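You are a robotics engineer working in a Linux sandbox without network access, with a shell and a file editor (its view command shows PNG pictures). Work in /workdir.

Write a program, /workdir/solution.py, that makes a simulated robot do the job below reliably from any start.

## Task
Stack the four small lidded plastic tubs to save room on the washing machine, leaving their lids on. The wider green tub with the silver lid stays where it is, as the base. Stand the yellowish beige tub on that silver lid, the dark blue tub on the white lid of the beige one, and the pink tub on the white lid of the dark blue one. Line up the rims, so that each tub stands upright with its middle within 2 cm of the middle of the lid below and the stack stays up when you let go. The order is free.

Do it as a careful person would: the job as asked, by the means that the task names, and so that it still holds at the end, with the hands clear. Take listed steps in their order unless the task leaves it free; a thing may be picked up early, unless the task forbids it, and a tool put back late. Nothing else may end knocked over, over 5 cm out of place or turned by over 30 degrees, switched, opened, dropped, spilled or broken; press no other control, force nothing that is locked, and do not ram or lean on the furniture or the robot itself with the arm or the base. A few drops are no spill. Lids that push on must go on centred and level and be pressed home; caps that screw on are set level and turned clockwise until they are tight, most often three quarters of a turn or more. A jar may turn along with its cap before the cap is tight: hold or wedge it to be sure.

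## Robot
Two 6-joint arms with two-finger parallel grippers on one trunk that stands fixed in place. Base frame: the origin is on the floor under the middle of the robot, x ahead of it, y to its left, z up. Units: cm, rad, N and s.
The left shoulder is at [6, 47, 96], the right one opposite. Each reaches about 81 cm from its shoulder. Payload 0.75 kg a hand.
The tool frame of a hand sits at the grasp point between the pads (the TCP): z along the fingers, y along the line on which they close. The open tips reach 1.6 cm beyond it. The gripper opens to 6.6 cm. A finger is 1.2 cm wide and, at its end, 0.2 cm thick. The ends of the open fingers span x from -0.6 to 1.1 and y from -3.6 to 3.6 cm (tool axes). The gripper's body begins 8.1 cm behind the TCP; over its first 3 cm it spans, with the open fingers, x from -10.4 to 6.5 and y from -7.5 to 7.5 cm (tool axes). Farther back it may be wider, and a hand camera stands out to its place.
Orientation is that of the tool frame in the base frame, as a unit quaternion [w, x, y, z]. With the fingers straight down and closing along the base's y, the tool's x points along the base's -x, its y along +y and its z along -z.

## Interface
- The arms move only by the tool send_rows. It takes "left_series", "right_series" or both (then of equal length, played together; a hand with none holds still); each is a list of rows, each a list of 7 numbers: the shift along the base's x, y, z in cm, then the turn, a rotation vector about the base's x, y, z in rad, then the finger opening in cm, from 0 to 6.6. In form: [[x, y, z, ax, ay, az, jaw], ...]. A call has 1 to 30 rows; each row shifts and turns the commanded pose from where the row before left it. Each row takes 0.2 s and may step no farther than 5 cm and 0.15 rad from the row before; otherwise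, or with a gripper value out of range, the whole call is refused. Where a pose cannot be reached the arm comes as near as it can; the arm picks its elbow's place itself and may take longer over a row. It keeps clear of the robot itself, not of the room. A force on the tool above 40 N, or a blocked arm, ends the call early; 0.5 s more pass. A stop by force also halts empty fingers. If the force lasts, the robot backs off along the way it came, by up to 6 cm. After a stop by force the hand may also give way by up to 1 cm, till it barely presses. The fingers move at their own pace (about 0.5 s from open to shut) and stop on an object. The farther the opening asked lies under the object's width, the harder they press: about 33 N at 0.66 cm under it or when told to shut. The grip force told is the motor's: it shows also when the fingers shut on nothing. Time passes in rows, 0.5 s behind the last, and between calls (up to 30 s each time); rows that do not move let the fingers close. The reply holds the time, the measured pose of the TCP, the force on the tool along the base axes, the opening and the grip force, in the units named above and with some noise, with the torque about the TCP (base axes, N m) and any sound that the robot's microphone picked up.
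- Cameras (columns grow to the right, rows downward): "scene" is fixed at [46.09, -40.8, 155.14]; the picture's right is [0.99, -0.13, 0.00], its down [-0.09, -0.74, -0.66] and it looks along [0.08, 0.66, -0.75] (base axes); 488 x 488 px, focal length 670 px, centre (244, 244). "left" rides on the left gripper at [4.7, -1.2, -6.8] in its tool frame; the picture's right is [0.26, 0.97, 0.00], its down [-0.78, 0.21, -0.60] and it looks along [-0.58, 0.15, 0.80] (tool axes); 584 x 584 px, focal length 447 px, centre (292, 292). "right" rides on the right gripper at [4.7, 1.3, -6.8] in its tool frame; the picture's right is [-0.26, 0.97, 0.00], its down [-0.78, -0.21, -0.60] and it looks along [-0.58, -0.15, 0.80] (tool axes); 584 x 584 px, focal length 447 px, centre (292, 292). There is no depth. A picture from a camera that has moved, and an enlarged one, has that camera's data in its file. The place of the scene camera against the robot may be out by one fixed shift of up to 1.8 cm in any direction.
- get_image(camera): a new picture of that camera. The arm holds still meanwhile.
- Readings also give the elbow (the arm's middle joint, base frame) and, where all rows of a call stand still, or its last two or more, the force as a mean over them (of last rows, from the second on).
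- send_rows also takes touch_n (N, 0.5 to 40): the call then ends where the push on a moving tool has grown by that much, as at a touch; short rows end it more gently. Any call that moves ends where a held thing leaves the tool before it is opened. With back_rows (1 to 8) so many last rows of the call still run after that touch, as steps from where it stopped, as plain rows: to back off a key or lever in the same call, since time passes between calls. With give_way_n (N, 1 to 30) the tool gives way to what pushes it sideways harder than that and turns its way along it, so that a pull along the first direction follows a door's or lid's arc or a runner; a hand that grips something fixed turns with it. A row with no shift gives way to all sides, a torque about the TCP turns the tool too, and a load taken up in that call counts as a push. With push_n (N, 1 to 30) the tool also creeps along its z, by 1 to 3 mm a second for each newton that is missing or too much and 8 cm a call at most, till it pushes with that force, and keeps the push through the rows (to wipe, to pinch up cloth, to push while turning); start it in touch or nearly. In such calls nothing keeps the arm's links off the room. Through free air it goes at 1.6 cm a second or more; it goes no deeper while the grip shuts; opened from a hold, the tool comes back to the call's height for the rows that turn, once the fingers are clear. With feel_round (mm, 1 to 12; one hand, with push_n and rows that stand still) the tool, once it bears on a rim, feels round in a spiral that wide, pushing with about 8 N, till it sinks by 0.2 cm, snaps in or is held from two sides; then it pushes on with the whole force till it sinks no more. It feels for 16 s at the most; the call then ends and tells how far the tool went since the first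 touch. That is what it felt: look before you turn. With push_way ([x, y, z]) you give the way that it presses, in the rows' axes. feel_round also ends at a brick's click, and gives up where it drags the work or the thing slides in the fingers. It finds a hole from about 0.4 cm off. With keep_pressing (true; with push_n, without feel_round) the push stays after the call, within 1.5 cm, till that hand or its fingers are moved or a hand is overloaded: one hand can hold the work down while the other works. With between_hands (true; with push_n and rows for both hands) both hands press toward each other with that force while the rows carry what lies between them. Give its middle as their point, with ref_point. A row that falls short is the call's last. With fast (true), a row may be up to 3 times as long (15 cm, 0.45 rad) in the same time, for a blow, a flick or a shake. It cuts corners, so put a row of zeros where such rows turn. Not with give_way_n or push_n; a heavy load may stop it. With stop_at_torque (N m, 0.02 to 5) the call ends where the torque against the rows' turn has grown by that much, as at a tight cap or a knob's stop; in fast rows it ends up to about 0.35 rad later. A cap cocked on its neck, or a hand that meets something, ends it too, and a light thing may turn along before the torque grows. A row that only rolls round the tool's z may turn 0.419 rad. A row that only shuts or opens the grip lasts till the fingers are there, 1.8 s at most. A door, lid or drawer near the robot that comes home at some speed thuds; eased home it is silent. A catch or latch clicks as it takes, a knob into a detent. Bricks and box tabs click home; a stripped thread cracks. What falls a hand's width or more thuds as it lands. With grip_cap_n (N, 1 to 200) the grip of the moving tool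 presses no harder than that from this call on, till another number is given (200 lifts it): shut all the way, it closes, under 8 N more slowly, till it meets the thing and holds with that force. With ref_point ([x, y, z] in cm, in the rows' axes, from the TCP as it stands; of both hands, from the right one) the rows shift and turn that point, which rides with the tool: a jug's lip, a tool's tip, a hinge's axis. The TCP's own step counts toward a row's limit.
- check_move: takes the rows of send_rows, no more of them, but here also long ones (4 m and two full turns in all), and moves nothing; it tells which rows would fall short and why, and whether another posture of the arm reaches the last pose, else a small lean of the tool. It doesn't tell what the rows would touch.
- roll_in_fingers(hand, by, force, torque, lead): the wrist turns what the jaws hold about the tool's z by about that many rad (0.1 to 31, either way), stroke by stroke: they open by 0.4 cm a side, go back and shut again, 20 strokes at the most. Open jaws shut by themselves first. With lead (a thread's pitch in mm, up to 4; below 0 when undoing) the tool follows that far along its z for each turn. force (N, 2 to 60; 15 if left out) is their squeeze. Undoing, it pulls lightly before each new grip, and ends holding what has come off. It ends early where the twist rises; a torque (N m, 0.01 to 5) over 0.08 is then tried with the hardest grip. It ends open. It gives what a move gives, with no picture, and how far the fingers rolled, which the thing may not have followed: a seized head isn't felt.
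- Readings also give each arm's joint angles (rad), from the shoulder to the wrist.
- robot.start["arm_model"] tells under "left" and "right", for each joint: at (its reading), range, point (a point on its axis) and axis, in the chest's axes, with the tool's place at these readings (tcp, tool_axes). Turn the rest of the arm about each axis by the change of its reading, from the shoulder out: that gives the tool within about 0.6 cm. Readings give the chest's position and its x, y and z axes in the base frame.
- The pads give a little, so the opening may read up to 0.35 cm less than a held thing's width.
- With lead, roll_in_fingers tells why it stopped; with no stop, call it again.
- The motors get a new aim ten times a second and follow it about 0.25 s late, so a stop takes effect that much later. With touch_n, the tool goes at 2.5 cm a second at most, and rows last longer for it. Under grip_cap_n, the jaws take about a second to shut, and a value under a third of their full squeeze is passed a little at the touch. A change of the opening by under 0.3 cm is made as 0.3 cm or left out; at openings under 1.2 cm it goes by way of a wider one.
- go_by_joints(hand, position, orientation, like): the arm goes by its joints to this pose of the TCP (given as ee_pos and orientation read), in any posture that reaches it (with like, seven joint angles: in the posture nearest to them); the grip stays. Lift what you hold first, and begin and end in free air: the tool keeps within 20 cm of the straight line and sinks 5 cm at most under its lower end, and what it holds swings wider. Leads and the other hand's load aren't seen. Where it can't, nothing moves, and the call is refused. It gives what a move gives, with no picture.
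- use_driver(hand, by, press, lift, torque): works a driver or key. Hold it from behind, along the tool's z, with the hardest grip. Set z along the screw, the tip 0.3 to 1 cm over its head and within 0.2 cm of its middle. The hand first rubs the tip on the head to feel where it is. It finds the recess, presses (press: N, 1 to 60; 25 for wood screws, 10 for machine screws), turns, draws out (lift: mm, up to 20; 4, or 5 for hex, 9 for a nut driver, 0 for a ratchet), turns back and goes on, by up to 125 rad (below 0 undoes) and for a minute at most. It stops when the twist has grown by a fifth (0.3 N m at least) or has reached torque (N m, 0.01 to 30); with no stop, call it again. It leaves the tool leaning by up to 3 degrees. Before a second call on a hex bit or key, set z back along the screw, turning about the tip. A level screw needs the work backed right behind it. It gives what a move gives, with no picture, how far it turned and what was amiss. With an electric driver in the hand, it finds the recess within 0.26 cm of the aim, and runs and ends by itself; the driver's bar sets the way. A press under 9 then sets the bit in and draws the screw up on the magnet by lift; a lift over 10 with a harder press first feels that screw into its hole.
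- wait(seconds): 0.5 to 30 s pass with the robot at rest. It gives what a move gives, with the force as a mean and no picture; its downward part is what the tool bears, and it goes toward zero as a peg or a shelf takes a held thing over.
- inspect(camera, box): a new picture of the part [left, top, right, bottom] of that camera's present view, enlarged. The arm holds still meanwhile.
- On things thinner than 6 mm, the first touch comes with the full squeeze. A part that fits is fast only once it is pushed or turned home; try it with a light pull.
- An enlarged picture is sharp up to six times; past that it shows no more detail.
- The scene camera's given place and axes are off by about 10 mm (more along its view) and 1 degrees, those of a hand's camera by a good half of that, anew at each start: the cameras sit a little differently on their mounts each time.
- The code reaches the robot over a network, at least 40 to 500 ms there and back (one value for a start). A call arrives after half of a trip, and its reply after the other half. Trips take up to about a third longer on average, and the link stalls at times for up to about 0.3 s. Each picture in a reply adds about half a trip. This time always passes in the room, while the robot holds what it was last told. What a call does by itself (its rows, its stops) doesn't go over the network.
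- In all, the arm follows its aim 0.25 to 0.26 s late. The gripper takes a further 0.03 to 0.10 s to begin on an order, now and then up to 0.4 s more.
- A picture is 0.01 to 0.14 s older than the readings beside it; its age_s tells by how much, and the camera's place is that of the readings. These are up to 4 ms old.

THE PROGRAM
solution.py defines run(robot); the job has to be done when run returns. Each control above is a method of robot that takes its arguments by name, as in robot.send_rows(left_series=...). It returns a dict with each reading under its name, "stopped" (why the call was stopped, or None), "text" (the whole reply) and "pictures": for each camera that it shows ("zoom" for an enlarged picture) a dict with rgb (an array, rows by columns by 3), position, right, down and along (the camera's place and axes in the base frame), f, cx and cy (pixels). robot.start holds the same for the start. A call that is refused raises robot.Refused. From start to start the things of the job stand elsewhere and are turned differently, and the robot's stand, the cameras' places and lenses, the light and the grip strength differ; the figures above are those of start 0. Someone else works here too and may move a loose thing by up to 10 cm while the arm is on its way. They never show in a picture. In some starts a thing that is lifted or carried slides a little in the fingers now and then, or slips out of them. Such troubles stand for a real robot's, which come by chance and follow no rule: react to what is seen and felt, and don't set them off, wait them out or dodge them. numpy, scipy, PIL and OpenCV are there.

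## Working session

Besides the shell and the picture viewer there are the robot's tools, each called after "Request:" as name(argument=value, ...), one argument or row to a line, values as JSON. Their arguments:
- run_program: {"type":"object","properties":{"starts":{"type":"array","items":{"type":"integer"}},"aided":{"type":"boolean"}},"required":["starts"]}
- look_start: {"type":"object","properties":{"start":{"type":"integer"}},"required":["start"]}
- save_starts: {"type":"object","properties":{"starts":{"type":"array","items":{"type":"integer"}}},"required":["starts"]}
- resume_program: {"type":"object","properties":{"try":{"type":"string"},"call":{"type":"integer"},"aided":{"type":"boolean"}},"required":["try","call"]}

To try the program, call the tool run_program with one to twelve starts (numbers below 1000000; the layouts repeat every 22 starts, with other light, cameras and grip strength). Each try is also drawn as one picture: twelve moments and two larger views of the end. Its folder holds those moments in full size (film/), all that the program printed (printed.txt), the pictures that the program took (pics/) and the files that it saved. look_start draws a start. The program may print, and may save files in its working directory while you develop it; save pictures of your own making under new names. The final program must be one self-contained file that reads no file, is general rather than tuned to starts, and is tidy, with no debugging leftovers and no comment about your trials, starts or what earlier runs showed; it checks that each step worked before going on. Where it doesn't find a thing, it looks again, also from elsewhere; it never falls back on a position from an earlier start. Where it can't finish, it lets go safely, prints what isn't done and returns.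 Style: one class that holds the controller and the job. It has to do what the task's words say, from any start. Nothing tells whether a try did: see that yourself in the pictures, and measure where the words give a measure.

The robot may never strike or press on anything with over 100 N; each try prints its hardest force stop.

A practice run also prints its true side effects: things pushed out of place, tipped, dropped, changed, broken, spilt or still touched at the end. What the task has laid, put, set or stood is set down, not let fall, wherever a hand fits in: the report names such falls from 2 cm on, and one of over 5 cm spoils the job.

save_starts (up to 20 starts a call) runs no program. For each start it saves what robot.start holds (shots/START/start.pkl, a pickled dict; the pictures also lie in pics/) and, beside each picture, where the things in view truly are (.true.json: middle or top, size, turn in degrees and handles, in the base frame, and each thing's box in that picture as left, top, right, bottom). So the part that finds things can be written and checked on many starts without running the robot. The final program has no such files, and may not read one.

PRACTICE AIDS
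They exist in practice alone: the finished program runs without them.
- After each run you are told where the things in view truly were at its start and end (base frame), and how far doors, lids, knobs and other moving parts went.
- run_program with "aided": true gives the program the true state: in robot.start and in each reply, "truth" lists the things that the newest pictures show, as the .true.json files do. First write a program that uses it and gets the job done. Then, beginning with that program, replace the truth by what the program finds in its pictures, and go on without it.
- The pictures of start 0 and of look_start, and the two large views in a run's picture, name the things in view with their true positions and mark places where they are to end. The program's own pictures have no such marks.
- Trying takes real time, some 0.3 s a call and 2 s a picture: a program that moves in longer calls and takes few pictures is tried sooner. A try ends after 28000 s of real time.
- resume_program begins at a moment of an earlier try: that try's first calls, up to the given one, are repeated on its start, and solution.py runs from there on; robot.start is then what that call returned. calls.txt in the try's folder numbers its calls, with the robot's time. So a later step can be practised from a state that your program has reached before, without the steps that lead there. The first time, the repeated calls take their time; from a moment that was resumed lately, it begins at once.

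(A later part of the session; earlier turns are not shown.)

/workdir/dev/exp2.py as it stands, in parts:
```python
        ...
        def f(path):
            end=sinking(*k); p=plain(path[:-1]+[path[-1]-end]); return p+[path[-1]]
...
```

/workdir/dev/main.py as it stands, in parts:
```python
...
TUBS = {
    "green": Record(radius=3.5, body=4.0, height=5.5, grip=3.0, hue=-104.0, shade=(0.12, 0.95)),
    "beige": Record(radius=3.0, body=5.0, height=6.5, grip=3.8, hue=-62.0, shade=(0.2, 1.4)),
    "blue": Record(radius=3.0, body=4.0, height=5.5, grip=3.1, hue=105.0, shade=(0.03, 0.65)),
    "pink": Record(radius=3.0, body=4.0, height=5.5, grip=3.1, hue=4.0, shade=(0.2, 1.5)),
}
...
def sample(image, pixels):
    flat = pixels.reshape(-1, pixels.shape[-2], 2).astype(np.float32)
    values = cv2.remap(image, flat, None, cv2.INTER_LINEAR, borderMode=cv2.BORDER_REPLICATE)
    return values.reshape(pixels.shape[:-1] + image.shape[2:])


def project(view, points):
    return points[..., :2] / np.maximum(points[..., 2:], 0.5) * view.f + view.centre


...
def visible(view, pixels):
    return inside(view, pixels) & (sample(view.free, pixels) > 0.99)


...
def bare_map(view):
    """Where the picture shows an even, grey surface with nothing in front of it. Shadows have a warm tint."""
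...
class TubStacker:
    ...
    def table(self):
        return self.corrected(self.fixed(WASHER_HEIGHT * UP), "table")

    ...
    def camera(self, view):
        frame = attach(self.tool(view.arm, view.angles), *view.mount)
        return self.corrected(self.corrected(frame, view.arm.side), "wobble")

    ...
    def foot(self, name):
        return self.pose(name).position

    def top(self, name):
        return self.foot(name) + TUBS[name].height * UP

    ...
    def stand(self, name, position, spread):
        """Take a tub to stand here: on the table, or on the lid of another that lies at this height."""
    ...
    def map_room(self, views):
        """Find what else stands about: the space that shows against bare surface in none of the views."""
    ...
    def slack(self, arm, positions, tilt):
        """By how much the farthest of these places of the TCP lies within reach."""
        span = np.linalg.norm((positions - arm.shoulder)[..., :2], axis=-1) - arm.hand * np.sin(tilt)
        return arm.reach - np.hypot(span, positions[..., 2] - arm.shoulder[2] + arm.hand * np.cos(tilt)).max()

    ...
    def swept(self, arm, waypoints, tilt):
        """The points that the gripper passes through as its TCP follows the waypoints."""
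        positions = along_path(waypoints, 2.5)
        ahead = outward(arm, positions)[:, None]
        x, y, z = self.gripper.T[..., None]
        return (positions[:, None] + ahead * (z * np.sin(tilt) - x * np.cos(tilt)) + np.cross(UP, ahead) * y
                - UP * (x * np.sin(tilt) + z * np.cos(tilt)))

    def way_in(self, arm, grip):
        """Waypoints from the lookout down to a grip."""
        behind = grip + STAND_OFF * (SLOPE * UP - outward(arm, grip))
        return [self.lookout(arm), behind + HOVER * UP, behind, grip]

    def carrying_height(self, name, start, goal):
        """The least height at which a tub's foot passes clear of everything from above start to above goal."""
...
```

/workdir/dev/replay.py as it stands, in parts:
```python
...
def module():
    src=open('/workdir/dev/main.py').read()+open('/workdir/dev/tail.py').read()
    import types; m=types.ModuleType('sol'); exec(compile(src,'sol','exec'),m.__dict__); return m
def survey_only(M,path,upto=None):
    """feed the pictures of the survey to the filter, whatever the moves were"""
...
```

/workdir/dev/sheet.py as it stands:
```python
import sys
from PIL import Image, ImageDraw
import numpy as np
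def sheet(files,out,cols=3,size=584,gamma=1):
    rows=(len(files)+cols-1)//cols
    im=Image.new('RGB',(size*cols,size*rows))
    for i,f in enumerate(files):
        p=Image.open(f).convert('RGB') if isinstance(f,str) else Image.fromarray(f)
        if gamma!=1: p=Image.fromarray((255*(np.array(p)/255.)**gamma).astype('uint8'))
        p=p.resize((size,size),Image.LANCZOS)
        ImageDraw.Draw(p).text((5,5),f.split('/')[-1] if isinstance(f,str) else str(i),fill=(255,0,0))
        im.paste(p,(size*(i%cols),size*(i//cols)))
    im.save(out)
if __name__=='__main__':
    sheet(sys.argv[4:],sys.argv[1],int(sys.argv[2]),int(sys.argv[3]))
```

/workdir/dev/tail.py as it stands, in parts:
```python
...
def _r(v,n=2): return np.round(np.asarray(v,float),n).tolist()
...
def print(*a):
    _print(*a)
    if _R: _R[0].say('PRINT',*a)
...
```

```bash
cd /workdir/dev && sed -n 760,1080p main.py
```

```text
        rows = []
        for a, b in zip(poses, poses[1:] + poses[-1:]):
            step = np.concatenate([b.position - a.position, turn_vector(b.axes @ a.axes.T)])
            count = int(max(np.linalg.norm(step[:3]) / 4.8, np.linalg.norm(step[3:]) / 0.14)) + 1
            rows += [[*(step / count).tolist(), arm.jaw]] * count
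        self.loosen(arm.side + " joints", 0.0005 + 0.004 * np.minimum(np.abs(aim - start), 0.5))
        self.send(arm, rows)
        arm.command, went, arm.going = commands[-1], arm.going, going
        if free and aim[ELBOW] > STRETCHED_ELBOW:
            if np.linalg.norm(self.tool(arm).position - self.tool(arm, aim).position) > 2.0:
                raise Setback(f"the {arm.side} arm is held up on its way")
            surprise = (self.angles(arm) - aim) * (aim != start) * (PLAY > 0)
            play = np.clip(arm.play - 0.25 * going * surprise * (going != went), 0.4 * PLAY, 2 * PLAY)
            arm.sag, arm.play = arm.sag + 0.7 * surprise + going * (play - arm.play), play

    def send(self, arm, rows):
        for first in range(0, len(rows), 30):
            reply = self.call("send_rows", grip_cap_n=SQUEEZE, **{arm.side + "_series": rows[first:first + 30]})
            if reply["stopped"]:
                arm.command = self.angles(arm) if "now the measured one" in reply["stopped"] else None
                raise Setback(f"the {arm.side} arm was {reply['stopped']}")

    def set_jaw(self, arm, opening):
        arm.jaw = opening
        self.send(arm, [[0, 0, 0, 0, 0, 0, opening]] * 3)

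    def lookout(self, arm, distance=30.0, swing=0.0):
        """A place high up between the shoulder and the tubs, swung by so much toward the other arm."""
        span = np.linalg.norm((self.middle() - arm.shoulder)[:2])
        way = turn(UP * swing * -np.sign(arm.shoulder[1])) @ outward(arm, self.middle())
        ground = arm.shoulder * (1, 1, 0) + way * np.clip(span - distance, 26, 76 - distance)
        return ground + UP * (self.table().position[2] + 24)

    def peer(self, arm, swing):
        """Look from a lookout, with the fingers straight down, at where this arm passes on its way to the tubs."""
        spot, target = self.lookout(arm, 35.0, swing) + 2 * UP, self.lookout(arm, 18.0, -0.1)
        angles = self.solve(arm, self.angles(arm), TCP, spot, upward(0.0), 12)
        pose, wanted = arm_pose(arm, angles), target - spot
        ahead = -pose.axes[:, 0]
        angles[ROLL] += np.arctan2(np.cross(ahead, wanted)[2], ahead[:2] @ wanted[:2]) * pose.gain[5, ROLL]
        self.follow(arm, [angles], 3.0)
        return self.look(arm)

    def park(self, arm):
        spot = self.lookout(arm)
        if np.linalg.norm(self.tool(arm).position - spot) > 3:
            self.move(arm, [spot], upward(0.4), pace=2.5)

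    # ------------------------------------------------------------ planning

    def slack(self, arm, positions, tilt):
        """By how much the farthest of these places of the TCP lies within reach."""
        span = np.linalg.norm((positions - arm.shoulder)[..., :2], axis=-1) - arm.hand * np.sin(tilt)
        return arm.reach - np.hypot(span, positions[..., 2] - arm.shoulder[2] + arm.hand * np.cos(tilt)).max()

    def clearance(self, points, ignore):
        """How near these points come to the other things."""
        cells = np.round(points - self.room.corner).astype(int).reshape(-1, 3)
        least = self.room.distance[tuple(np.clip(cells, 0, np.array(self.room.distance.shape) - 1).T)].min()
        for name in set(self.tubs) - {ignore}:
            offset = points - self.foot(name)
            beside = np.linalg.norm(offset[..., :2], axis=-1) - TUBS[name].radius
            least = min(least, np.maximum(beside, offset[..., 2] - TUBS[name].height).min())
        return least

    def swept(self, arm, waypoints, tilt):
        """The points that the gripper passes through as its TCP follows the waypoints."""
        positions = along_path(waypoints, 2.5)
        ahead = outward(arm, positions)[:, None]
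        x, y, z = self.gripper.T[..., None]
        return (positions[:, None] + ahead * (z * np.sin(tilt) - x * np.cos(tilt)) + np.cross(UP, ahead) * y
                - UP * (x * np.sin(tilt) + z * np.cos(tilt)))

    def way_in(self, arm, grip):
        """Waypoints from the lookout down to a grip."""
        behind = grip + STAND_OFF * (SLOPE * UP - outward(arm, grip))
        return [self.lookout(arm), behind + HOVER * UP, behind, grip]

    def carrying_height(self, name, start, goal):
        """The least height at which a tub's foot passes clear of everything from above start to above goal."""
        ring = TUBS[name].radius * np.array([[np.cos(a), np.sin(a), 0] for a in np.arange(0, 6.2, 0.52)])
        for height in max(start[2], goal[2] + HOVER) + np.arange(0, 24, 1.5):
            line = along_path([np.append(start[:2], height), np.append(goal[:2], height)], 1.5)
            if self.clearance(line[:, None] + ring, name) > 2.0 and height > start[2] + 2.0:
                break
        return height

    def plan_leg(self, name, start, goal, base):
        """The least risky arm and tilt to take a tub's foot from start to goal, which is on base or the table."""
        best, lift = Record(risk=np.inf), TUBS[name].grip * UP
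        height = self.carrying_height(name, start, goal)
        for arm in self.arms.values():
            over = [np.append(foot[:2], height) + lift for foot in (start, goal)]
            waypoints = np.array([*self.way_in(arm, start + lift), *over, *self.way_in(arm, goal + lift)[::-1]])
            for tilt in TILTS:
                taking, carrying = self.slack(arm, start + lift, tilt), self.slack(arm, waypoints, tilt)
                risk = (1 + ((tilt - 0.7) / 0.45) ** 4 + 0.5 * max(3.8 - taking, 0) + 0.2 * max(3.8 - carrying, 0)
                        + 2 * max(0.5 - carrying, 0))
                if carrying > -0.8 and risk < best.risk:
                    risk += 1.5 * max(1.8 - self.clearance(self.swept(arm, waypoints, tilt), name), 0) ** 2
                    if risk < best.risk:
                        best = Record(risk=risk, arm=arm, tilt=tilt, goal=goal, base=base)
        return best

    def stopovers(self, name, base):
        """Places to stand a tub for a while, each with the tub whose lid it is: None for the table."""
        spots = [np.append(spot, self.table().position[2]) for spot in self.spots]
        places = [(spot, None) for spot in spots if self.clearance(spot + np.outer([1, 4], UP), name) > 6.0]
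        waiting = list(TUBS)[list(TUBS).index(name) + 1:] if base else []
        return [(self.top(other), other) for other in waiting if self.uppermost(other) == other] + places

    def plan(self, name, base):
        """The next leg of a tub's way onto its base: straight there, or to a place from which that is easier."""
        start = self.foot(name)
        best = self.plan_leg(name, start, self.top(base), base) if base else Record(risk=np.inf)
        least = best.risk - self.staged[name]
        for place, support in self.stopovers(name, base) if least > 2.8 else ():
            onward = self.plan_leg(name, place, self.top(base), base).risk + 0.5 if base else 0.0
            if onward + 1 < least:
                leg = self.plan_leg(name, start, place, support)
                if leg.risk + onward < least:
                    best, least = leg, leg.risk + onward
        if best.risk > 12:
            raise Setback(f"there is no safe way to take the {name} tub")
        return best

    # ------------------------------------------------------------ the job

    def survey(self):
        """Look over the top from several places, farther about while a tub is missing, and map the other things."""
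        views = []
        for swings in ((-0.15, -0.5, 0.25), (-0.8, 0.55)):
            for arm in self.arms.values():
                tool = self.tool(arm)
                self.move(arm, [tool.position + UP * max(WASHER_HEIGHT + 25 - tool.position[2], 0)], UP @ tool.axes)
                views += [self.peer(arm, swing) for swing in swings]
                self.park(arm)
                views.append(self.look(arm))
            missing = set(TUBS).difference(*(view.seen for view in views))
            if not missing:
                self.map_room(views)
                return
        raise Setback(f"cannot find the {' and the '.join(sorted(missing))} tub")

    def offset(self, name, base):
        """How far a tub stands from the middle of the lid of base; endless if it does not stand on it."""
        on_base = name in self.tubs and base in self.tubs and self.tubs[name].support == base
        return np.linalg.norm((self.foot(name) - self.foot(base))[:2]) if on_base else np.inf

    def uppermost(self, name):
        above = [other for other, tub in self.tubs.items() if tub.support == name]
        return self.uppermost(above[0]) if above else name

    def next_transfer(self):
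        """The tub to take next and its base (None to clear it out of the way), or None when all is stacked."""
        for base, name in zip(TUBS, list(TUBS)[1:]):
            if self.offset(name, base) > LINED_UP:
                for blocker in (self.uppermost(name), self.uppermost(base)):
                    if blocker not in (name, base):
                        return blocker, None
                return name, base
        return None

    def pick(self, arm, name, tilt):
        """Bring the open fingers round the tub from behind and above, steered by the hand camera, and shut them."""
        up, planned, lift = upward(tilt), self.foot(name), TUBS[name].grip * UP

        def aim(back):
            if np.linalg.norm(self.foot(name) - planned) > 1.5:
                raise Setback(f"the {name} tub has been moved")
            return self.foot(name) + lift + back * (SLOPE * UP - unit(np.cross(self.tool(arm).axes[:, 1], UP)))

        self.move(arm, [self.way_in(arm, planned + lift)[1]], up)
        if name not in self.look(self.other(arm)).seen | self.look(arm).seen:
            raise Setback(f"the {name} tub is not where it was")
        for back, sideways, along in ((STAND_OFF, 0.4, 1.0), (3.0, 0.12, 0.6), (0.0, 0.2, 0.4)):
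            for _ in range(3):
                self.move(arm, [aim(back)], up, pace=0.7)
                self.loosen(name, [0.15, 0.15, 0, 0, 0, 0])
                self.confirm(name, arm)
                miss = aim(back) - self.tool(arm).position
                if abs(miss @ self.tool(arm).axes[:, 1]) < sideways and np.linalg.norm(miss) < along:
                    break
            if np.linalg.norm(miss) > 2 * along:
                raise Setback(f"the fingers do not get round the {name} tub")
        arm.origin = Record(goal=self.foot(name), base=self.tubs[name].support)
        self.set_jaw(arm, 0.0)
        self.hold(arm, name)

    def check_hold(self, arm, sure):
        """Feel that the tub is still in the fingers and see how it sits there; with sure, it has to be seen."""
        if self.width(arm) < HOLDING:
            raise Setback(f"the {arm.held} tub is not in the fingers")
        self.loosen(arm.held, [0.1, 0.1, 0.1, 0.015, 0.015, 0])
        if sure:
            self.confirm(arm.held, arm)
        else:
            self.look(arm)

    def bring(self, arm, waypoints, pace):
        """Take the held tub's foot along the waypoints, upright."""
        foot, axis = self.hold_on(arm)
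        self.move(arm, waypoints, axis, foot, pace)

    def landing(self, arm, leg):
        """Where the held tub is to stand, and how it and the joints go for each cm that it sinks onto that place."""
        goal = self.top(leg.base) if leg.base else leg.goal
        foot, axis = self.hold_on(arm)
        frame = attach(self.tool(arm, self.solve(arm, self.angles(arm), foot, goal, axis, 12)), foot)
        if np.linalg.norm(frame.position - goal) > 1.0:
            raise Setback(f"the place for the {arm.held} tub is out of reach")
        way = frame.gain[:3, self.part[arm.side + " joints"]] @ sinking(1, 1)
        return goal, way / -way[2], sinking(1, 1) / -way[2]

    def carry(self, arm, leg, sure):
        """Take the held tub up, across, and down to just over its place."""
        self.check_hold(arm, sure)
        goal, way, _ = self.landing(arm, leg)
        start, hover = self.foot(arm.held), goal - HOVER * way
        height = self.carrying_height(arm.held, start, goal)
        self.bring(arm, [start + 2 * UP], 0.7)
        self.check_hold(arm, sure)
        waypoints = [np.append(spot[:2], height) for spot in (start, hover)]
        self.bring(arm, waypoints + [hover] * bool(height > hover[2] + 1.0), 1.6)

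    def set_down(self, arm, leg, sure):
        """Line the held tub up under the other hand's camera, lower it till it stands, and let go."""
        name, presses = arm.held, [0.3, 0.6, 0.9]
        for attempt in range(12):
            self.check_hold(arm, sure)
            if leg.base and sure:
                self.confirm(leg.base, self.other(arm))
            else:
                self.look(self.other(arm))
            goal, way, step = self.landing(arm, leg)
            height, lean = self.foot(name)[2] - goal[2], np.linalg.norm(self.pose(name).axes[:2, 2])
            miss = np.linalg.norm(self.foot(name) + height * way - goal)
            if miss > 3.0:
                break
            if miss > 0.35 + 0.08 * attempt or lean > 0.045 + 0.01 * attempt:
                self.bring(arm, [goal - HOVER * way], 1.0)
            elif height > 1.6:
                self.follow(arm, [self.angles(arm) + step * (height - 1.0)], 0.4, free=False)
            elif height > 0.15 and presses:
                self.follow(arm, [self.angles(arm) + step * (height + presses.pop(0))], 0.25, free=False)
            elif height < 0.7:
                return self.let_go(arm)
            else:
                break
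        raise Setback(f"the {name} tub does not get down onto its place")

    def let_go(self, arm):
        name, foot = arm.held, self.foot(arm.held)
        self.set_jaw(arm, OPEN)
        arm.held = None
        self.stand(name, foot, 0.5)
        self.back_out(arm)

    def back_out(self, arm):
        """Draw the open fingers up and back from what is between them."""
        angles = self.angles(arm)
        away = angles - sinking(0.13, 0.02) + 0.2 * np.eye(6)[WRIST]
        self.follow(arm, in_arches([angles, away]), 0.8, free=False)

    def transfer(self, name, base):
        """Take a tub one leg of its way, trying again from where the hand is as long as it holds the tub."""
        leg = self.plan(name, base)
        self.pick(leg.arm, name, leg.tilt)
        self.staged[name] += leg.base != base
        for tries_left in (2, 1, 0):
            try:
                self.carry(leg.arm, leg, sure=True)
                return self.set_down(leg.arm, leg, sure=True)
            except Setback as setback:
                if not (tries_left and leg.arm.held and self.width(leg.arm) > HOLDING):
                    raise
                print(f"Setback: {setback}.")

    def clear_hands(self):
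        """Put back what a hand still holds, and take both hands out of the way, open."""
        for arm in self.arms.values():
            if arm.held and self.width(arm) > HOLDING:
                self.carry(arm, arm.origin, sure=False)
                self.set_down(arm, arm.origin, sure=False)
            if arm.held:
                del self.tubs[arm.held]
                arm.held = None
            if arm.jaw != OPEN:
                self.set_jaw(arm, OPEN)
            if self.clearance(self.tool(arm).position[None], None) < 2.0:
                self.back_out(arm)
            self.park(arm)

    def take_stock(self):
        """See all the tubs, with the hands out of the way."""
        if self.room:
            self.clear_hands()
        if not self.room or set(TUBS).difference(*(self.look(arm).seen for arm in self.arms.values())):
            self.survey()

    def run(self):
        for _ in range(MOST_ROUNDS):
            try:
                self.take_stock()
                transfer = self.next_transfer()
                if transfer is None:
                    break
                self.transfer(*transfer)
            except (Setback, self.robot.Refused) as setback:
                print(f"Setback: {setback}.")
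        for base, name in zip(TUBS, list(TUBS)[1:]):
            print(f"{name} on {base}: {self.offset(name, base):.2f} cm off")


def run(robot):
    TubStacker(robot).run()
```

```bash
cd /workdir/dev && cat t16.py replay.py tail.py t13.py build.sh; ls ../runs/008
```

```text
from replay import *
import glob,time
M=module()
for p in sorted(glob.glob('../runs/008_*/log.pkl')):
    j,views,r=survey_only(M,p,20); j.map_room(views); out=[]; t=time.time()
    for _ in range(7):
        tr=j.next_transfer()
        if tr is None: break
        l=j.plan(*tr); j.staged[tr[0]]+=l.base!=tr[1]; lift=M.TUBS[tr[0]].grip*M.UP
        out.append('%s>%s %s%.0f r%.1f s%.1f/%.1f'%(tr[0][:2],l.base[:2] if l.base else (l.goal-j.foot('green'))[:2].round(),l.arm.side[0],np.degrees(l.tilt),l.risk,j.slack(l.arm,j.foot(tr[0])+lift,l.tilt),j.slack(l.arm,l.goal+lift,l.tilt)))
        j.stand(tr[0],l.goal,0.1)
    print(p[12:-8],j.foot('green')[:2].round(),'%.0fs'%(time.time()-t),' | '.join(out))
import sys,pickle,os,importlib.util
sys.path.insert(0,'/workdir/dev')
import numpy as np
class End(Exception): pass
class Stub:
    class Refused(Exception): pass
    def __init__(s,L,upto=None): s.L=L; s.i=0; s.start=L[0][2]; s.upto=upto or len(L)
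    def __getattr__(s,name):
        def g(**k):
            s.i+=1
            if s.i>=s.upto: raise End()
            n,kk,r=s.L[s.i]
            if n!=name or kk.get('camera')!=k.get('camera'): raise End(f'diverged at {s.i}: {n} vs {name}')
            return r
        return g
def module():
    src=open('/workdir/dev/main.py').read()+open('/workdir/dev/tail.py').read()
    import types; m=types.ModuleType('sol'); exec(compile(src,'sol','exec'),m.__dict__); return m
def survey_only(M,path,upto=None):
    """feed the pictures of the survey to the filter, whatever the moves were"""
    L=pickle.load(open(path,'rb')); r=M._Rec(Stub(L)); j=M._Dbg(r); views=[]
    for i,(n,k,rep) in enumerate(L[1:],1):
        r.note(rep); r.log.append(None)
        if n in('get_image','inspect'):
            views.append(j.study(j.arms[k['camera']],list(rep['pictures'].values())[0]))
            if n=='inspect' and upto is None or i==upto: break
        else:
            old={s:j.angles(a) for s,a in j.arms.items()}; j.readings.update(rep)
            for s,a in j.arms.items():
                if s+'_series' in k: j.loosen(s+' joints',0.0005+0.004*np.minimum(np.abs(j.angles(a)-old[s]),0.5))
    return j,views,r


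# ================= development tail =================
import pickle as _pk, traceback as _tb, time as _time
_N={'green':'clay mask','beige':'body butter','blue':'night cream','pink':'sugar scrub'}
class _Rec:
    def __init__(s,robot):
        s._r=robot; s.start=robot.start; s.Refused=robot.Refused; s.log=[('start',{},robot.start)]; s.lines=[]; s.truth={}
        s.note(robot.start)
    def note(s,rep):
        s.fresh={t['name']:t for t in rep.get('truth',[]) or []}; s.truth.update(s.fresh)
    def say(s,*a): s.lines.append('[%d] '%(len(s.log)-1)+' '.join(str(x) for x in a))
    def __getattr__(s,name):
        f=getattr(s._r,name)
        def g(**k):
            try: rep=f(**k)
            except Exception as e:
                s.log.append((name,k,{'refused':str(e)})); s.say('REFUSED',name,e); raise
            s.log.append((name,k,rep)); s.note(rep)
            if rep.get('stopped'): s.say('STOP',rep['stopped'],'|',[l for l in rep['text'].split('\n') if not l.startswith(('left_','right_','chest','left j','right j','stopped'))])
            return rep
        return g
def _r(v,n=2): return np.round(np.asarray(v,float),n).tolist()
_print=print
def print(*a):
    _print(*a)
    if _R: _R[0].say('PRINT',*a)
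_R=[]
class _Dbg(TubStacker):
    def study(s,arm,picture):
        camera=arm.side
        s._fits=[]
        v=super().study(arm,picture); out=[]
        for n in v.seen:
            p=s.pose(n); T=s.robot.fresh; a,b=T.get(_N[n]+' jar'),T.get(_N[n]+' lid'); e=''
            if b: e=' e'+str(_r(p.position+p.axes[:,2]*(TUBS[n].height-0.7)-b['centre'],1))+(' tilt%s'%b['tilt'] if b['tilt'] else '')
            out.append(f"{n}{_r(p.position,1)}{e}")
        s.robot.say('look',camera,'; '.join(sorted(out)),'|',' '.join(s._fits))
        for a in s.arms.values():
            if a.held and a.held in v.seen:
                f,ax=s.hold_on(a); s.robot.say('    hold',_r(f+ax*TUBS[a.held].grip),'tilt',_r(np.degrees(np.arctan2(-ax[0],-ax[2])),1),'side',_r(np.degrees(ax[1]),1),'lean',_r(np.degrees(s.pose(a.held).axes[:2,2]),1),'w',s.readings[a.side+'_width'])
        return v
    def take_fit(s,view,name,fit,limit):
        m=s.compare_tub(view,name,fit)[0]
        ok=super().take_fit(view,name,fit,limit)
        s._fits.append('%s%s(%.2f %.2f %.2f d%.2f a%.1f)'%('' if ok else 'REJ:',name[:2]+('*' if limit<25 else ''),fit.score,fit.edges,fit.seen,np.linalg.norm(m[:3]),np.degrees(np.linalg.norm(m[3:]))))
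        return ok
    def measure_mount(s,view):
        ok=super().measure_mount(view); s.robot.say('mount',view.arm.side,ok); return ok
    def move(s,arm,waypoints,up,point=TCP,*a,**k):
        try: super().move(arm,waypoints,up,point,*a,**k)
        finally:
            f=attach(s.tool(arm),point); d=f.position-waypoints[-1]; o=outward(arm,f.position)
            s.robot.say('move',arm.side,'t',s.readings['t'],_r(waypoints[-1],1),'err(rad,lat,z)',_r([d@o,d@np.cross(UP,o),d[2]]),'lean',_r(np.degrees((f.axes@up)[:2]),1),'q',_r(s.angles(arm)),'F',s.readings[arm.side+'_force'],'w',s.readings[arm.side+'_width'])
    def follow(s,arm,path,*a,**k):
        import inspect as _i
        try: super().follow(arm,path,*a,**k)
        finally:
            if _i.stack()[1].function!='move':
                f=s.tool(arm); d=f.position-s.tool(arm,path[-1]).position; o=outward(arm,f.position)
                s.robot.say('joint',arm.side,'t',s.readings['t'],_r(f.position,1),'err',_r([d@o,d@np.cross(UP,o),d[2]]),'q',_r(s.angles(arm)),'F',s.readings[arm.side+'_force'],'w',s.readings[arm.side+'_width'])
    def set_jaw(s,arm,o):
        super().set_jaw(arm,o); s.robot.say('jaw',arm.side,o,s.readings[arm.side+'_width'],s.readings[arm.side+'_gripper_force'],'F',s.readings[arm.side+'_force'])
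    def plan(s,name,base):
        t=_time.time(); l=super().plan(name,base)
        s.robot.say('PLAN',name,base,'->',l.base,l.arm.side,'tilt',_r(np.degrees(l.tilt),0),'risk',_r(l.risk),'goal',_r(l.goal,1),'cpu',_r(_time.time()-t,1)); return l
def run(robot):
    r=_Rec(robot); _R.append(r); job=_Dbg(r)
    try: job.run()
    except Exception: r.say(_tb.format_exc()); print(_tb.format_exc()[-600:])
    finally:
        for a in job.arms.values(): r.say('lag',a.side,_r(np.degrees([a.sag,a.play])),'joints',_r(np.degrees(job.state[job.part[a.side+' joints']]),1))
        open('trace.txt','w').write('\n'.join(r.lines)+'\n'); _pk.dump(r.log,open('log.pkl','wb'))
    return job
from replay import *
from sheet import sheet
import cv2
M=module()
j,views,r=survey_only(M,sys.argv[1]); j.map_room(views)
ims=[]
for v in views:
    b=M.bare_map(v); im=v.rgb.copy(); im[b<0.5]=im[b<0.5]*0.5+(100,0,0); im[v.free<0.5]=(0,0,90); ims.append(im.astype(np.uint8))
h=j.room.solid.sum(axis=2); im=cv2.applyColorMap((h*10).clip(0,255).astype(np.uint8),cv2.COLORMAP_JET)[...,::-1].copy(); im[h==0]=255
im=cv2.resize(im,None,fx=6,fy=6,interpolation=cv2.INTER_NEAREST)
T={}
for n,k,rep in r._r.L:
    for t in rep.get('truth',[]) or []: T.setdefault(t['name'],t)
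for n,t in T.items():
    p=(np.array(t['centre'][:2])-j.room.corner[:2]+.5)*6; cv2.circle(im,(int(p[1]),int(p[0])),int(t.get('size',[1])[0]*3),(0,0,0),1)
im=np.pad(im[::-1,::-1],((0,180),(0,0),(0,0))); ims.append(im)
sheet(ims,'/workdir/dev/a.png',4,400)
cat /workdir/dev/main.py /workdir/dev/tail.py > /workdir/solution.pyls: cannot access '../runs/008': No such file or directory
```

```bash
cd /workdir/dev && ls ../runs | tail -30 && cat > t17.py <<'E'
from replay import *
from sheet import sheet
import glob,cv2
M=module(); ims=[]
for p in sorted(glob.glob('../runs/008_*/log.pkl')):
    j,views,r=survey_only(M,p,20); j.map_room(views)
    solid=j.room.distance<0
    h=solid.sum(axis=2); im=cv2.applyColorMap((h*10).clip(0,255).astype(np.uint8),cv2.COLORMAP_JET)[...,::-1].copy(); im[h==0]=255
    im=cv2.resize(im,None,fx=6,fy=6,interpolation=cv2.INTER_NEAREST)
    T={}
    for n,k,rep in r._r.L:
        for t in rep.get('truth',[]) or []: T.setdefault(t['name'],t)
    off=j.foot('green')[:2]-np.array(T['clay mask jar']['centre'][:2])
    for n,t in T.items():
        q=(np.array(t['centre'][:2])+off-j.room.corner[:2]+.5)*6; cv2.circle(im,(int(q[1]),int(q[0])),int(t.get('size',[1])[0]*3),(0,0,0),1)
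    im=np.pad(im[::-1,::-1],((0,180),(0,0),(0,0))).copy(); cv2.putText(im,p[12:-8],(10,500),0,1.5,(255,255,255),2); ims.append(im)
    G=j.foot('green')
    print(p[12:-8],G.round(1))
    for name,base in (('beige','green'),('blue','beige'),('pink','blue')):
        start,goal=j.foot(name),j.top(base); lift=M.TUBS[name].grip*M.UP
        height=j.carrying_height(name,start,goal)
        for arm in j.arms.values():
            over=[np.append(f[:2],height)+lift for f in (start,goal)]
            W=np.array([*j.way_in(arm,start+lift),*over,*j.way_in(arm,goal+lift)[::-1]])
            res=[]
            for tilt in M.TILTS:
                tk,cr=j.slack(arm,start+lift,tilt),j.slack(arm,W,tilt)
                if cr<-0.8: continue
                P=j.swept(arm,W,tilt); pts=P.reshape(-1,3)
                cells=np.round(pts-j.room.corner).astype(int); d=j.room.distance[tuple(np.clip(cells,0,np.array(j.room.distance.shape)-1).T)]
                who=('room',d.min(),d.argmin())
                for o in set(j.tubs)-{name}:
                    off=pts-j.foot(o); e=np.maximum(np.linalg.norm(off[:,:2],axis=1)-M.TUBS[o].radius,off[:,2]-M.TUBS[o].height)
                    if e.min()<who[1]: who=(o,e.min(),e.argmin())
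                risk=1+((tilt-.7)/.45)**4+.5*max(3.8-tk,0)+.2*max(3.8-cr,0)+2*max(.5-cr,0)+1.5*max(1.8-who[1],0)**2
                res.append((risk,'t%.0f r%.1f s%.1f/%.1f %s %.1f at%s g%s step%d/%d'%(np.degrees(tilt),risk,tk,cr,who[0],who[1],(pts[who[2]]-G).round(),j.gripper[who[2]%len(j.gripper)].round(1),who[2]//len(j.gripper),len(P))))
            print('  ',name,arm.side,'h%.1f'%(height-G[2]),min(res)[1] if res else None)
        j.stand(name,goal,0.1)
sheet(ims,'/workdir/dev/a.png',4,400)
E
python t17.py
```

```text
003_start0
004_start10
004_start32
004_start54
005_start10
006_start0
006_start10
006_start32
006_start54
007_start0
007_start10
007_start14
007_start6
008_start0
008_start10
008_start11
008_start14
008_start18
008_start29
008_start6
008_start7
009_start0
009_start14
start0 [64.1  4.5 84.7]
   beige left h8.5 None
   beige right h8.5 t65 r11.4 s9.7/-0.5 room -0.3 at[-14. -25.   9.] g[  5.   -2.8 -10. ] step12/53
   blue left h15.0 t59 r1.9 s13.7/2.3 beige 1.3 at[ 3.  2. 13.] g[1.1 3.3 1.6] step35/55
   blue right h15.0 None
   pink left h20.5 t62 r2.3 s10.9/1.2 blue 1.4 at[ 3.  2. 19.] g[1.1 3.3 1.6] step38/58
   pink right h20.5 None
start10 [57.3  3.3 85. ]
   beige left h8.5 t56 r21.2 s1.0/-0.2 pink -1.5 at[-11.  -5.   4.] g[  6.5  -1.4 -10. ] step22/57
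   beige right h8.5 t56 r7.9 s14.4/3.1 room -0.3 at[-13. -23.   8.] g[ 6.5 -1.4 -8. ] step11/51
   blue left h15.0 t53 r1.5 s17.4/4.9 beige 1.3 at[ 3.  2. 13.] g[1.1 3.3 1.6] step33/53
   blue right h15.0 None
   pink left h20.5 t56 r7.8 s13.6/3.6 room -0.3 at[-22.   7.   7.] g[ 6.5  0.  -8. ] step13/58
   pink right h20.5 t59 r8.6 s16.9/0.5 room -0.3 at[-23.  -9.   6.] g[ 3.5  5.6 -8. ] step14/55
start11 [62.2 -6.7 84.9]
   beige left h8.5 None
   beige right h8.5 t38 r1.8 s10.7/0.4 room 1.7 at[-11. -21.   7.] g[ 6.5 -2.8 -8. ] step15/51
   blue left h15.0 None
   blue right h15.0 t65 r11.6 s1.8/-0.2 green -0.3 at[-2.  2.  5.] g[ 1.9 -7.5 -8. ] step22/59
   pink left h20.5 None
   pink right h20.5 t59 r1.8 s20.3/2.9 blue 1.3 at[-1.  3. 19.] g[1.1 3.3 1.6] step35/55
start14 [51.9  2.6 84.8]
   beige left h8.5 t50 r11.9 s2.5/1.1 pink -0.7 at[-11.  -7.   4.] g[ 6.5 -2.8 -8. ] step22/57
   beige right h8.5 t32 r3.0 s12.3/-0.0 room 1.4 at[-11. -23.  10.] g[ 6.5 -1.4 -8. ] step14/51
   blue left h15.0 t47 r1.5 s20.1/6.4 beige 1.2 at[ 3.  2. 13.] g[1.1 3.3 1.6] step33/53
   blue right h15.0 t65 r24.1 s1.3/-0.6 green -1.6 at[-1.  2.  3.] g[ 3.5 -7.5 -8. ] step22/59
   pink left h20.5 t65 r3.7 s18.0/9.5 room 0.7 at[-16.  -8.   5.] g[-1.3 -5.  -1. ] step18/58
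   pink right h20.5 t56 r7.8 s20.3/3.6 room -0.3 at[-19.  -8.   8.] g[ 1.5  3.3 -1. ] step10/55
start18 [65.1  3.2 84.9]
   beige left h8.5 None
   beige right h8.5 t65 r11.2 s9.8/-0.5 room -0.3 at[-15. -25.   9.] g[  6.5  -2.8 -10. ] step10/53
   blue left h33.0 None
   blue right h33.0 None
   pink left h20.5 t65 r4.4 s10.0/0.5 room 0.7 at[ 2.  7. 22.] g[ 0.   6.3 -3. ] step38/58
   pink right h20.5 None
start29 [63.  12.9 84.8]
   beige left h8.5 t50 r10.0 s2.4/1.0 pink -0.5 at[-10.  -6.   4.] g[ 6.5  0.  -8. ] step21/56
   beige right h8.5 None
   blue left h15.0 t50 r2.8 s15.9/5.0 room 0.7 at[ 3.  7. 18.] g[-0.6  3.9  1.6] step29/54
   blue right h15.0 None
   pink left h20.5 t53 r2.9 s15.9/3.7 room 0.7 at[ 2.  6. 27.] g[-2.   6.3 -3. ] step34/57
   pink right h20.5 None
start6 [66.  -5.7 84.8]
   beige left h31.0 None
   beige right h31.0 None
   blue left h18.0 None
   blue right h18.0 None
   pink left h20.5 None
   pink right h20.5 t65 r9.0 s17.8/1.2 room -0.3 at[ 2. -6. 27.] g[-2.  -6.3 -3. ] step32/55
start7 [63.1 12.9 84.8]
   beige left h8.5 t50 r9.8 s2.4/1.0 pink -0.4 at[-10.  -6.   4.] g[ 6.5  0.  -8. ] step21/56
   beige right h8.5 None
   blue left h15.0 t50 r2.8 s15.9/4.9 room 0.7 at[ 2.  9. 20.] g[-1.3  5.  -1. ] step29/54
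   blue right h15.0 None
   pink left h20.5 t53 r2.9 s15.9/3.7 room 0.7 at[ 2.  6. 27.] g[-2.   6.3 -3. ] step34/57
   pink right h20.5 None
```

View /workdir/dev/a.png

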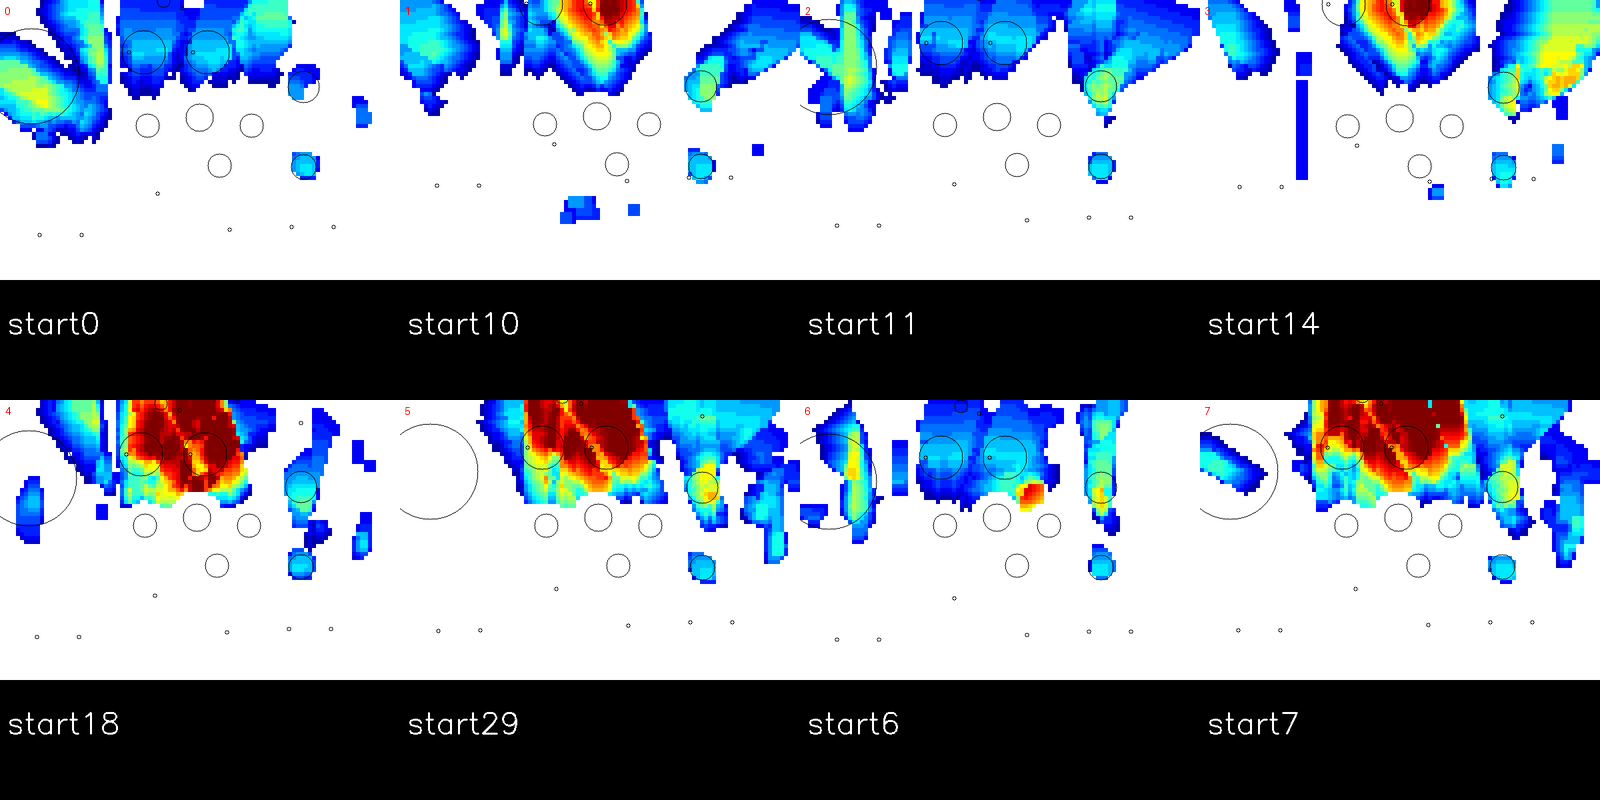

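```bash
cd /workdir/dev && cat > t18.py <<'E'
from replay import *
from sheet import sheet
import glob,cv2
M=module(); ims=[]
for p,pt in (('../runs/008_start10/log.pkl',(-22,7,5)),('../runs/008_start14/log.pkl',(-19,-8,5))):
    j,views,r=survey_only(M,p,20); j.map_room(views); G=j.foot('green')
    for v in views:
        b=M.bare_map(v); im=v.rgb.copy(); im[b<0.5]=im[b<0.5]*0.7+(60,0,0); im[v.free<0.5]=(0,0,90); im=im.astype(np.uint8)
        c=j.camera(v); q=M.project(v,(G+pt-c.position)@c.axes); cv2.circle(im,(int(q[0]),int(q[1])),15,(0,255,0),3); ims.append(im)
sheet(ims,'/workdir/dev/a.png',4,360)
E
python t18.py
```

```text
(no output)
```

View /workdir/dev/a.png

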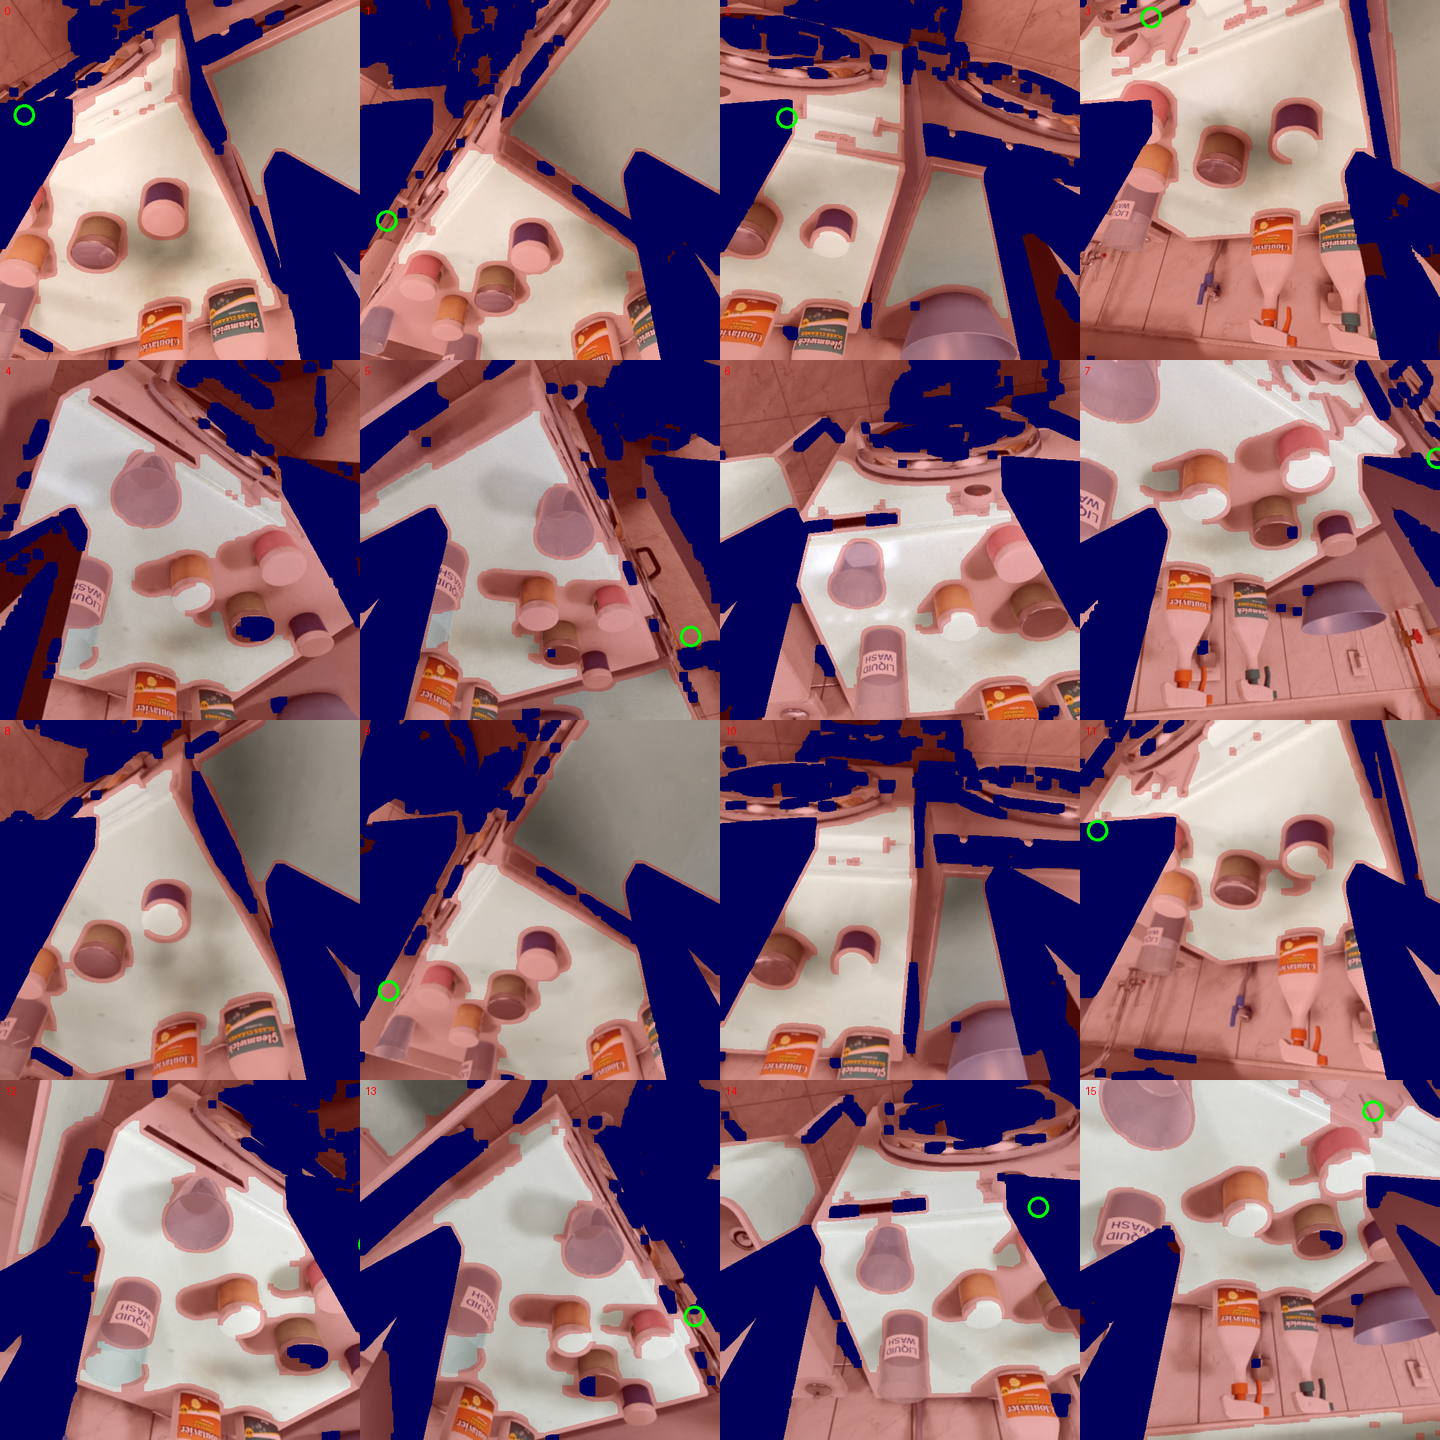

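```bash
cd /workdir/dev && cat > t19.py <<'E'
from replay import *
import glob,cv2
from scipy import ndimage
M=module(); ims=[]
for p in sorted(glob.glob('../runs/00[89]_*/log.pkl')):
    j,views,r=survey_only(M,p,20); G=j.foot('green')
    corner = np.round(np.append(G[:2] - (40, 50), j.table().position[2] + 1))
    cells = corner + np.moveaxis(np.indices((70, 100, 32)), 0, -1)
    witnesses, clear = np.zeros(cells.shape[:3]), np.zeros(cells.shape[:3], bool)
    for view in views:
        camera = j.camera(view)
        points = (cells - camera.position) @ camera.axes
        pixels = M.project(view, points)
        seen = M.visible(view, pixels) & (points[..., 2] > 3)
        witnesses += seen & (M.sample(view.shade.astype(np.float32), pixels) > 0.45)
        clear |= seen & (M.sample(M.bare_map(view), pixels) > 0.99)
    solid = (witnesses >= 2) & ~clear & (cells[...,0]<G[0])
    for name in j.tubs:
        solid[np.linalg.norm((cells - j.foot(name))[..., :2], axis=-1) < M.TUBS[name].radius + 3] = False
    solid = ndimage.binary_opening(solid, np.ones((3, 3, 3)))
    for level in range(1, solid.shape[2]):
        solid[..., level] &= ndimage.binary_dilation(solid[..., level - 1])
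    lab,n=ndimage.label(solid); print(p[8:-8])
    for i in range(1,n+1):
        m=lab==i; shell=ndimage.binary_dilation(m,iterations=2)&~m
        c=(cells[m].mean(0)-G).round()
        if abs(c[1])<35: print('   ',c,'n',m.sum(),'top',(cells[m][:,2].max()-G[2]).round(),'wit %.1f'%witnesses[m].mean(),'shell clear %.2f'%clear[shell].mean(),'foot',m[...,0].sum())
E
python t19.py
```

```text
008_start0
    [-12. -26.   5.] n 294 top 9.0 wit 3.9 shell clear 0.90 foot 31
008_start10
    [-23.   4.   3.] n 273 top 7.0 wit 3.0 shell clear 0.34 foot 53
    [-23.  -9.   3.] n 45 top 5.0 wit 2.1 shell clear 0.11 foot 9
    [-12. -26.   5.] n 359 top 9.0 wit 4.2 shell clear 0.86 foot 39
008_start11
    [-13. -26.   5.] n 319 top 9.0 wit 3.7 shell clear 0.90 foot 31
008_start14
    [-19.  -9.   4.] n 75 top 7.0 wit 2.8 shell clear 0.39 foot 9
    [-13. -26.   5.] n 378 top 10.0 wit 4.6 shell clear 0.83 foot 40
    [-8. 24.  2.] n 135 top 3.0 wit 2.4 shell clear 0.69 foot 45
008_start18
    [-12. -26.   5.] n 318 top 9.0 wit 4.6 shell clear 0.87 foot 29
008_start29
    [-12. -26.   5.] n 335 top 9.0 wit 5.2 shell clear 0.91 foot 36
008_start6
    [-12. -26.   5.] n 314 top 9.0 wit 3.5 shell clear 0.87 foot 34
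008_start7
    [-13. -26.   5.] n 316 top 9.0 wit 5.1 shell clear 0.92 foot 36Traceback (most recent call last):
  File "/workdir/dev/t19.py", line 6, in <module>
    j,views,r=survey_only(M,p,20); G=j.foot('green')
                                     ~~~~~~^^^^^^^^^
  File "sol", line 517, in foot
  File "sol", line 512, in pose
KeyError: 'green'
```

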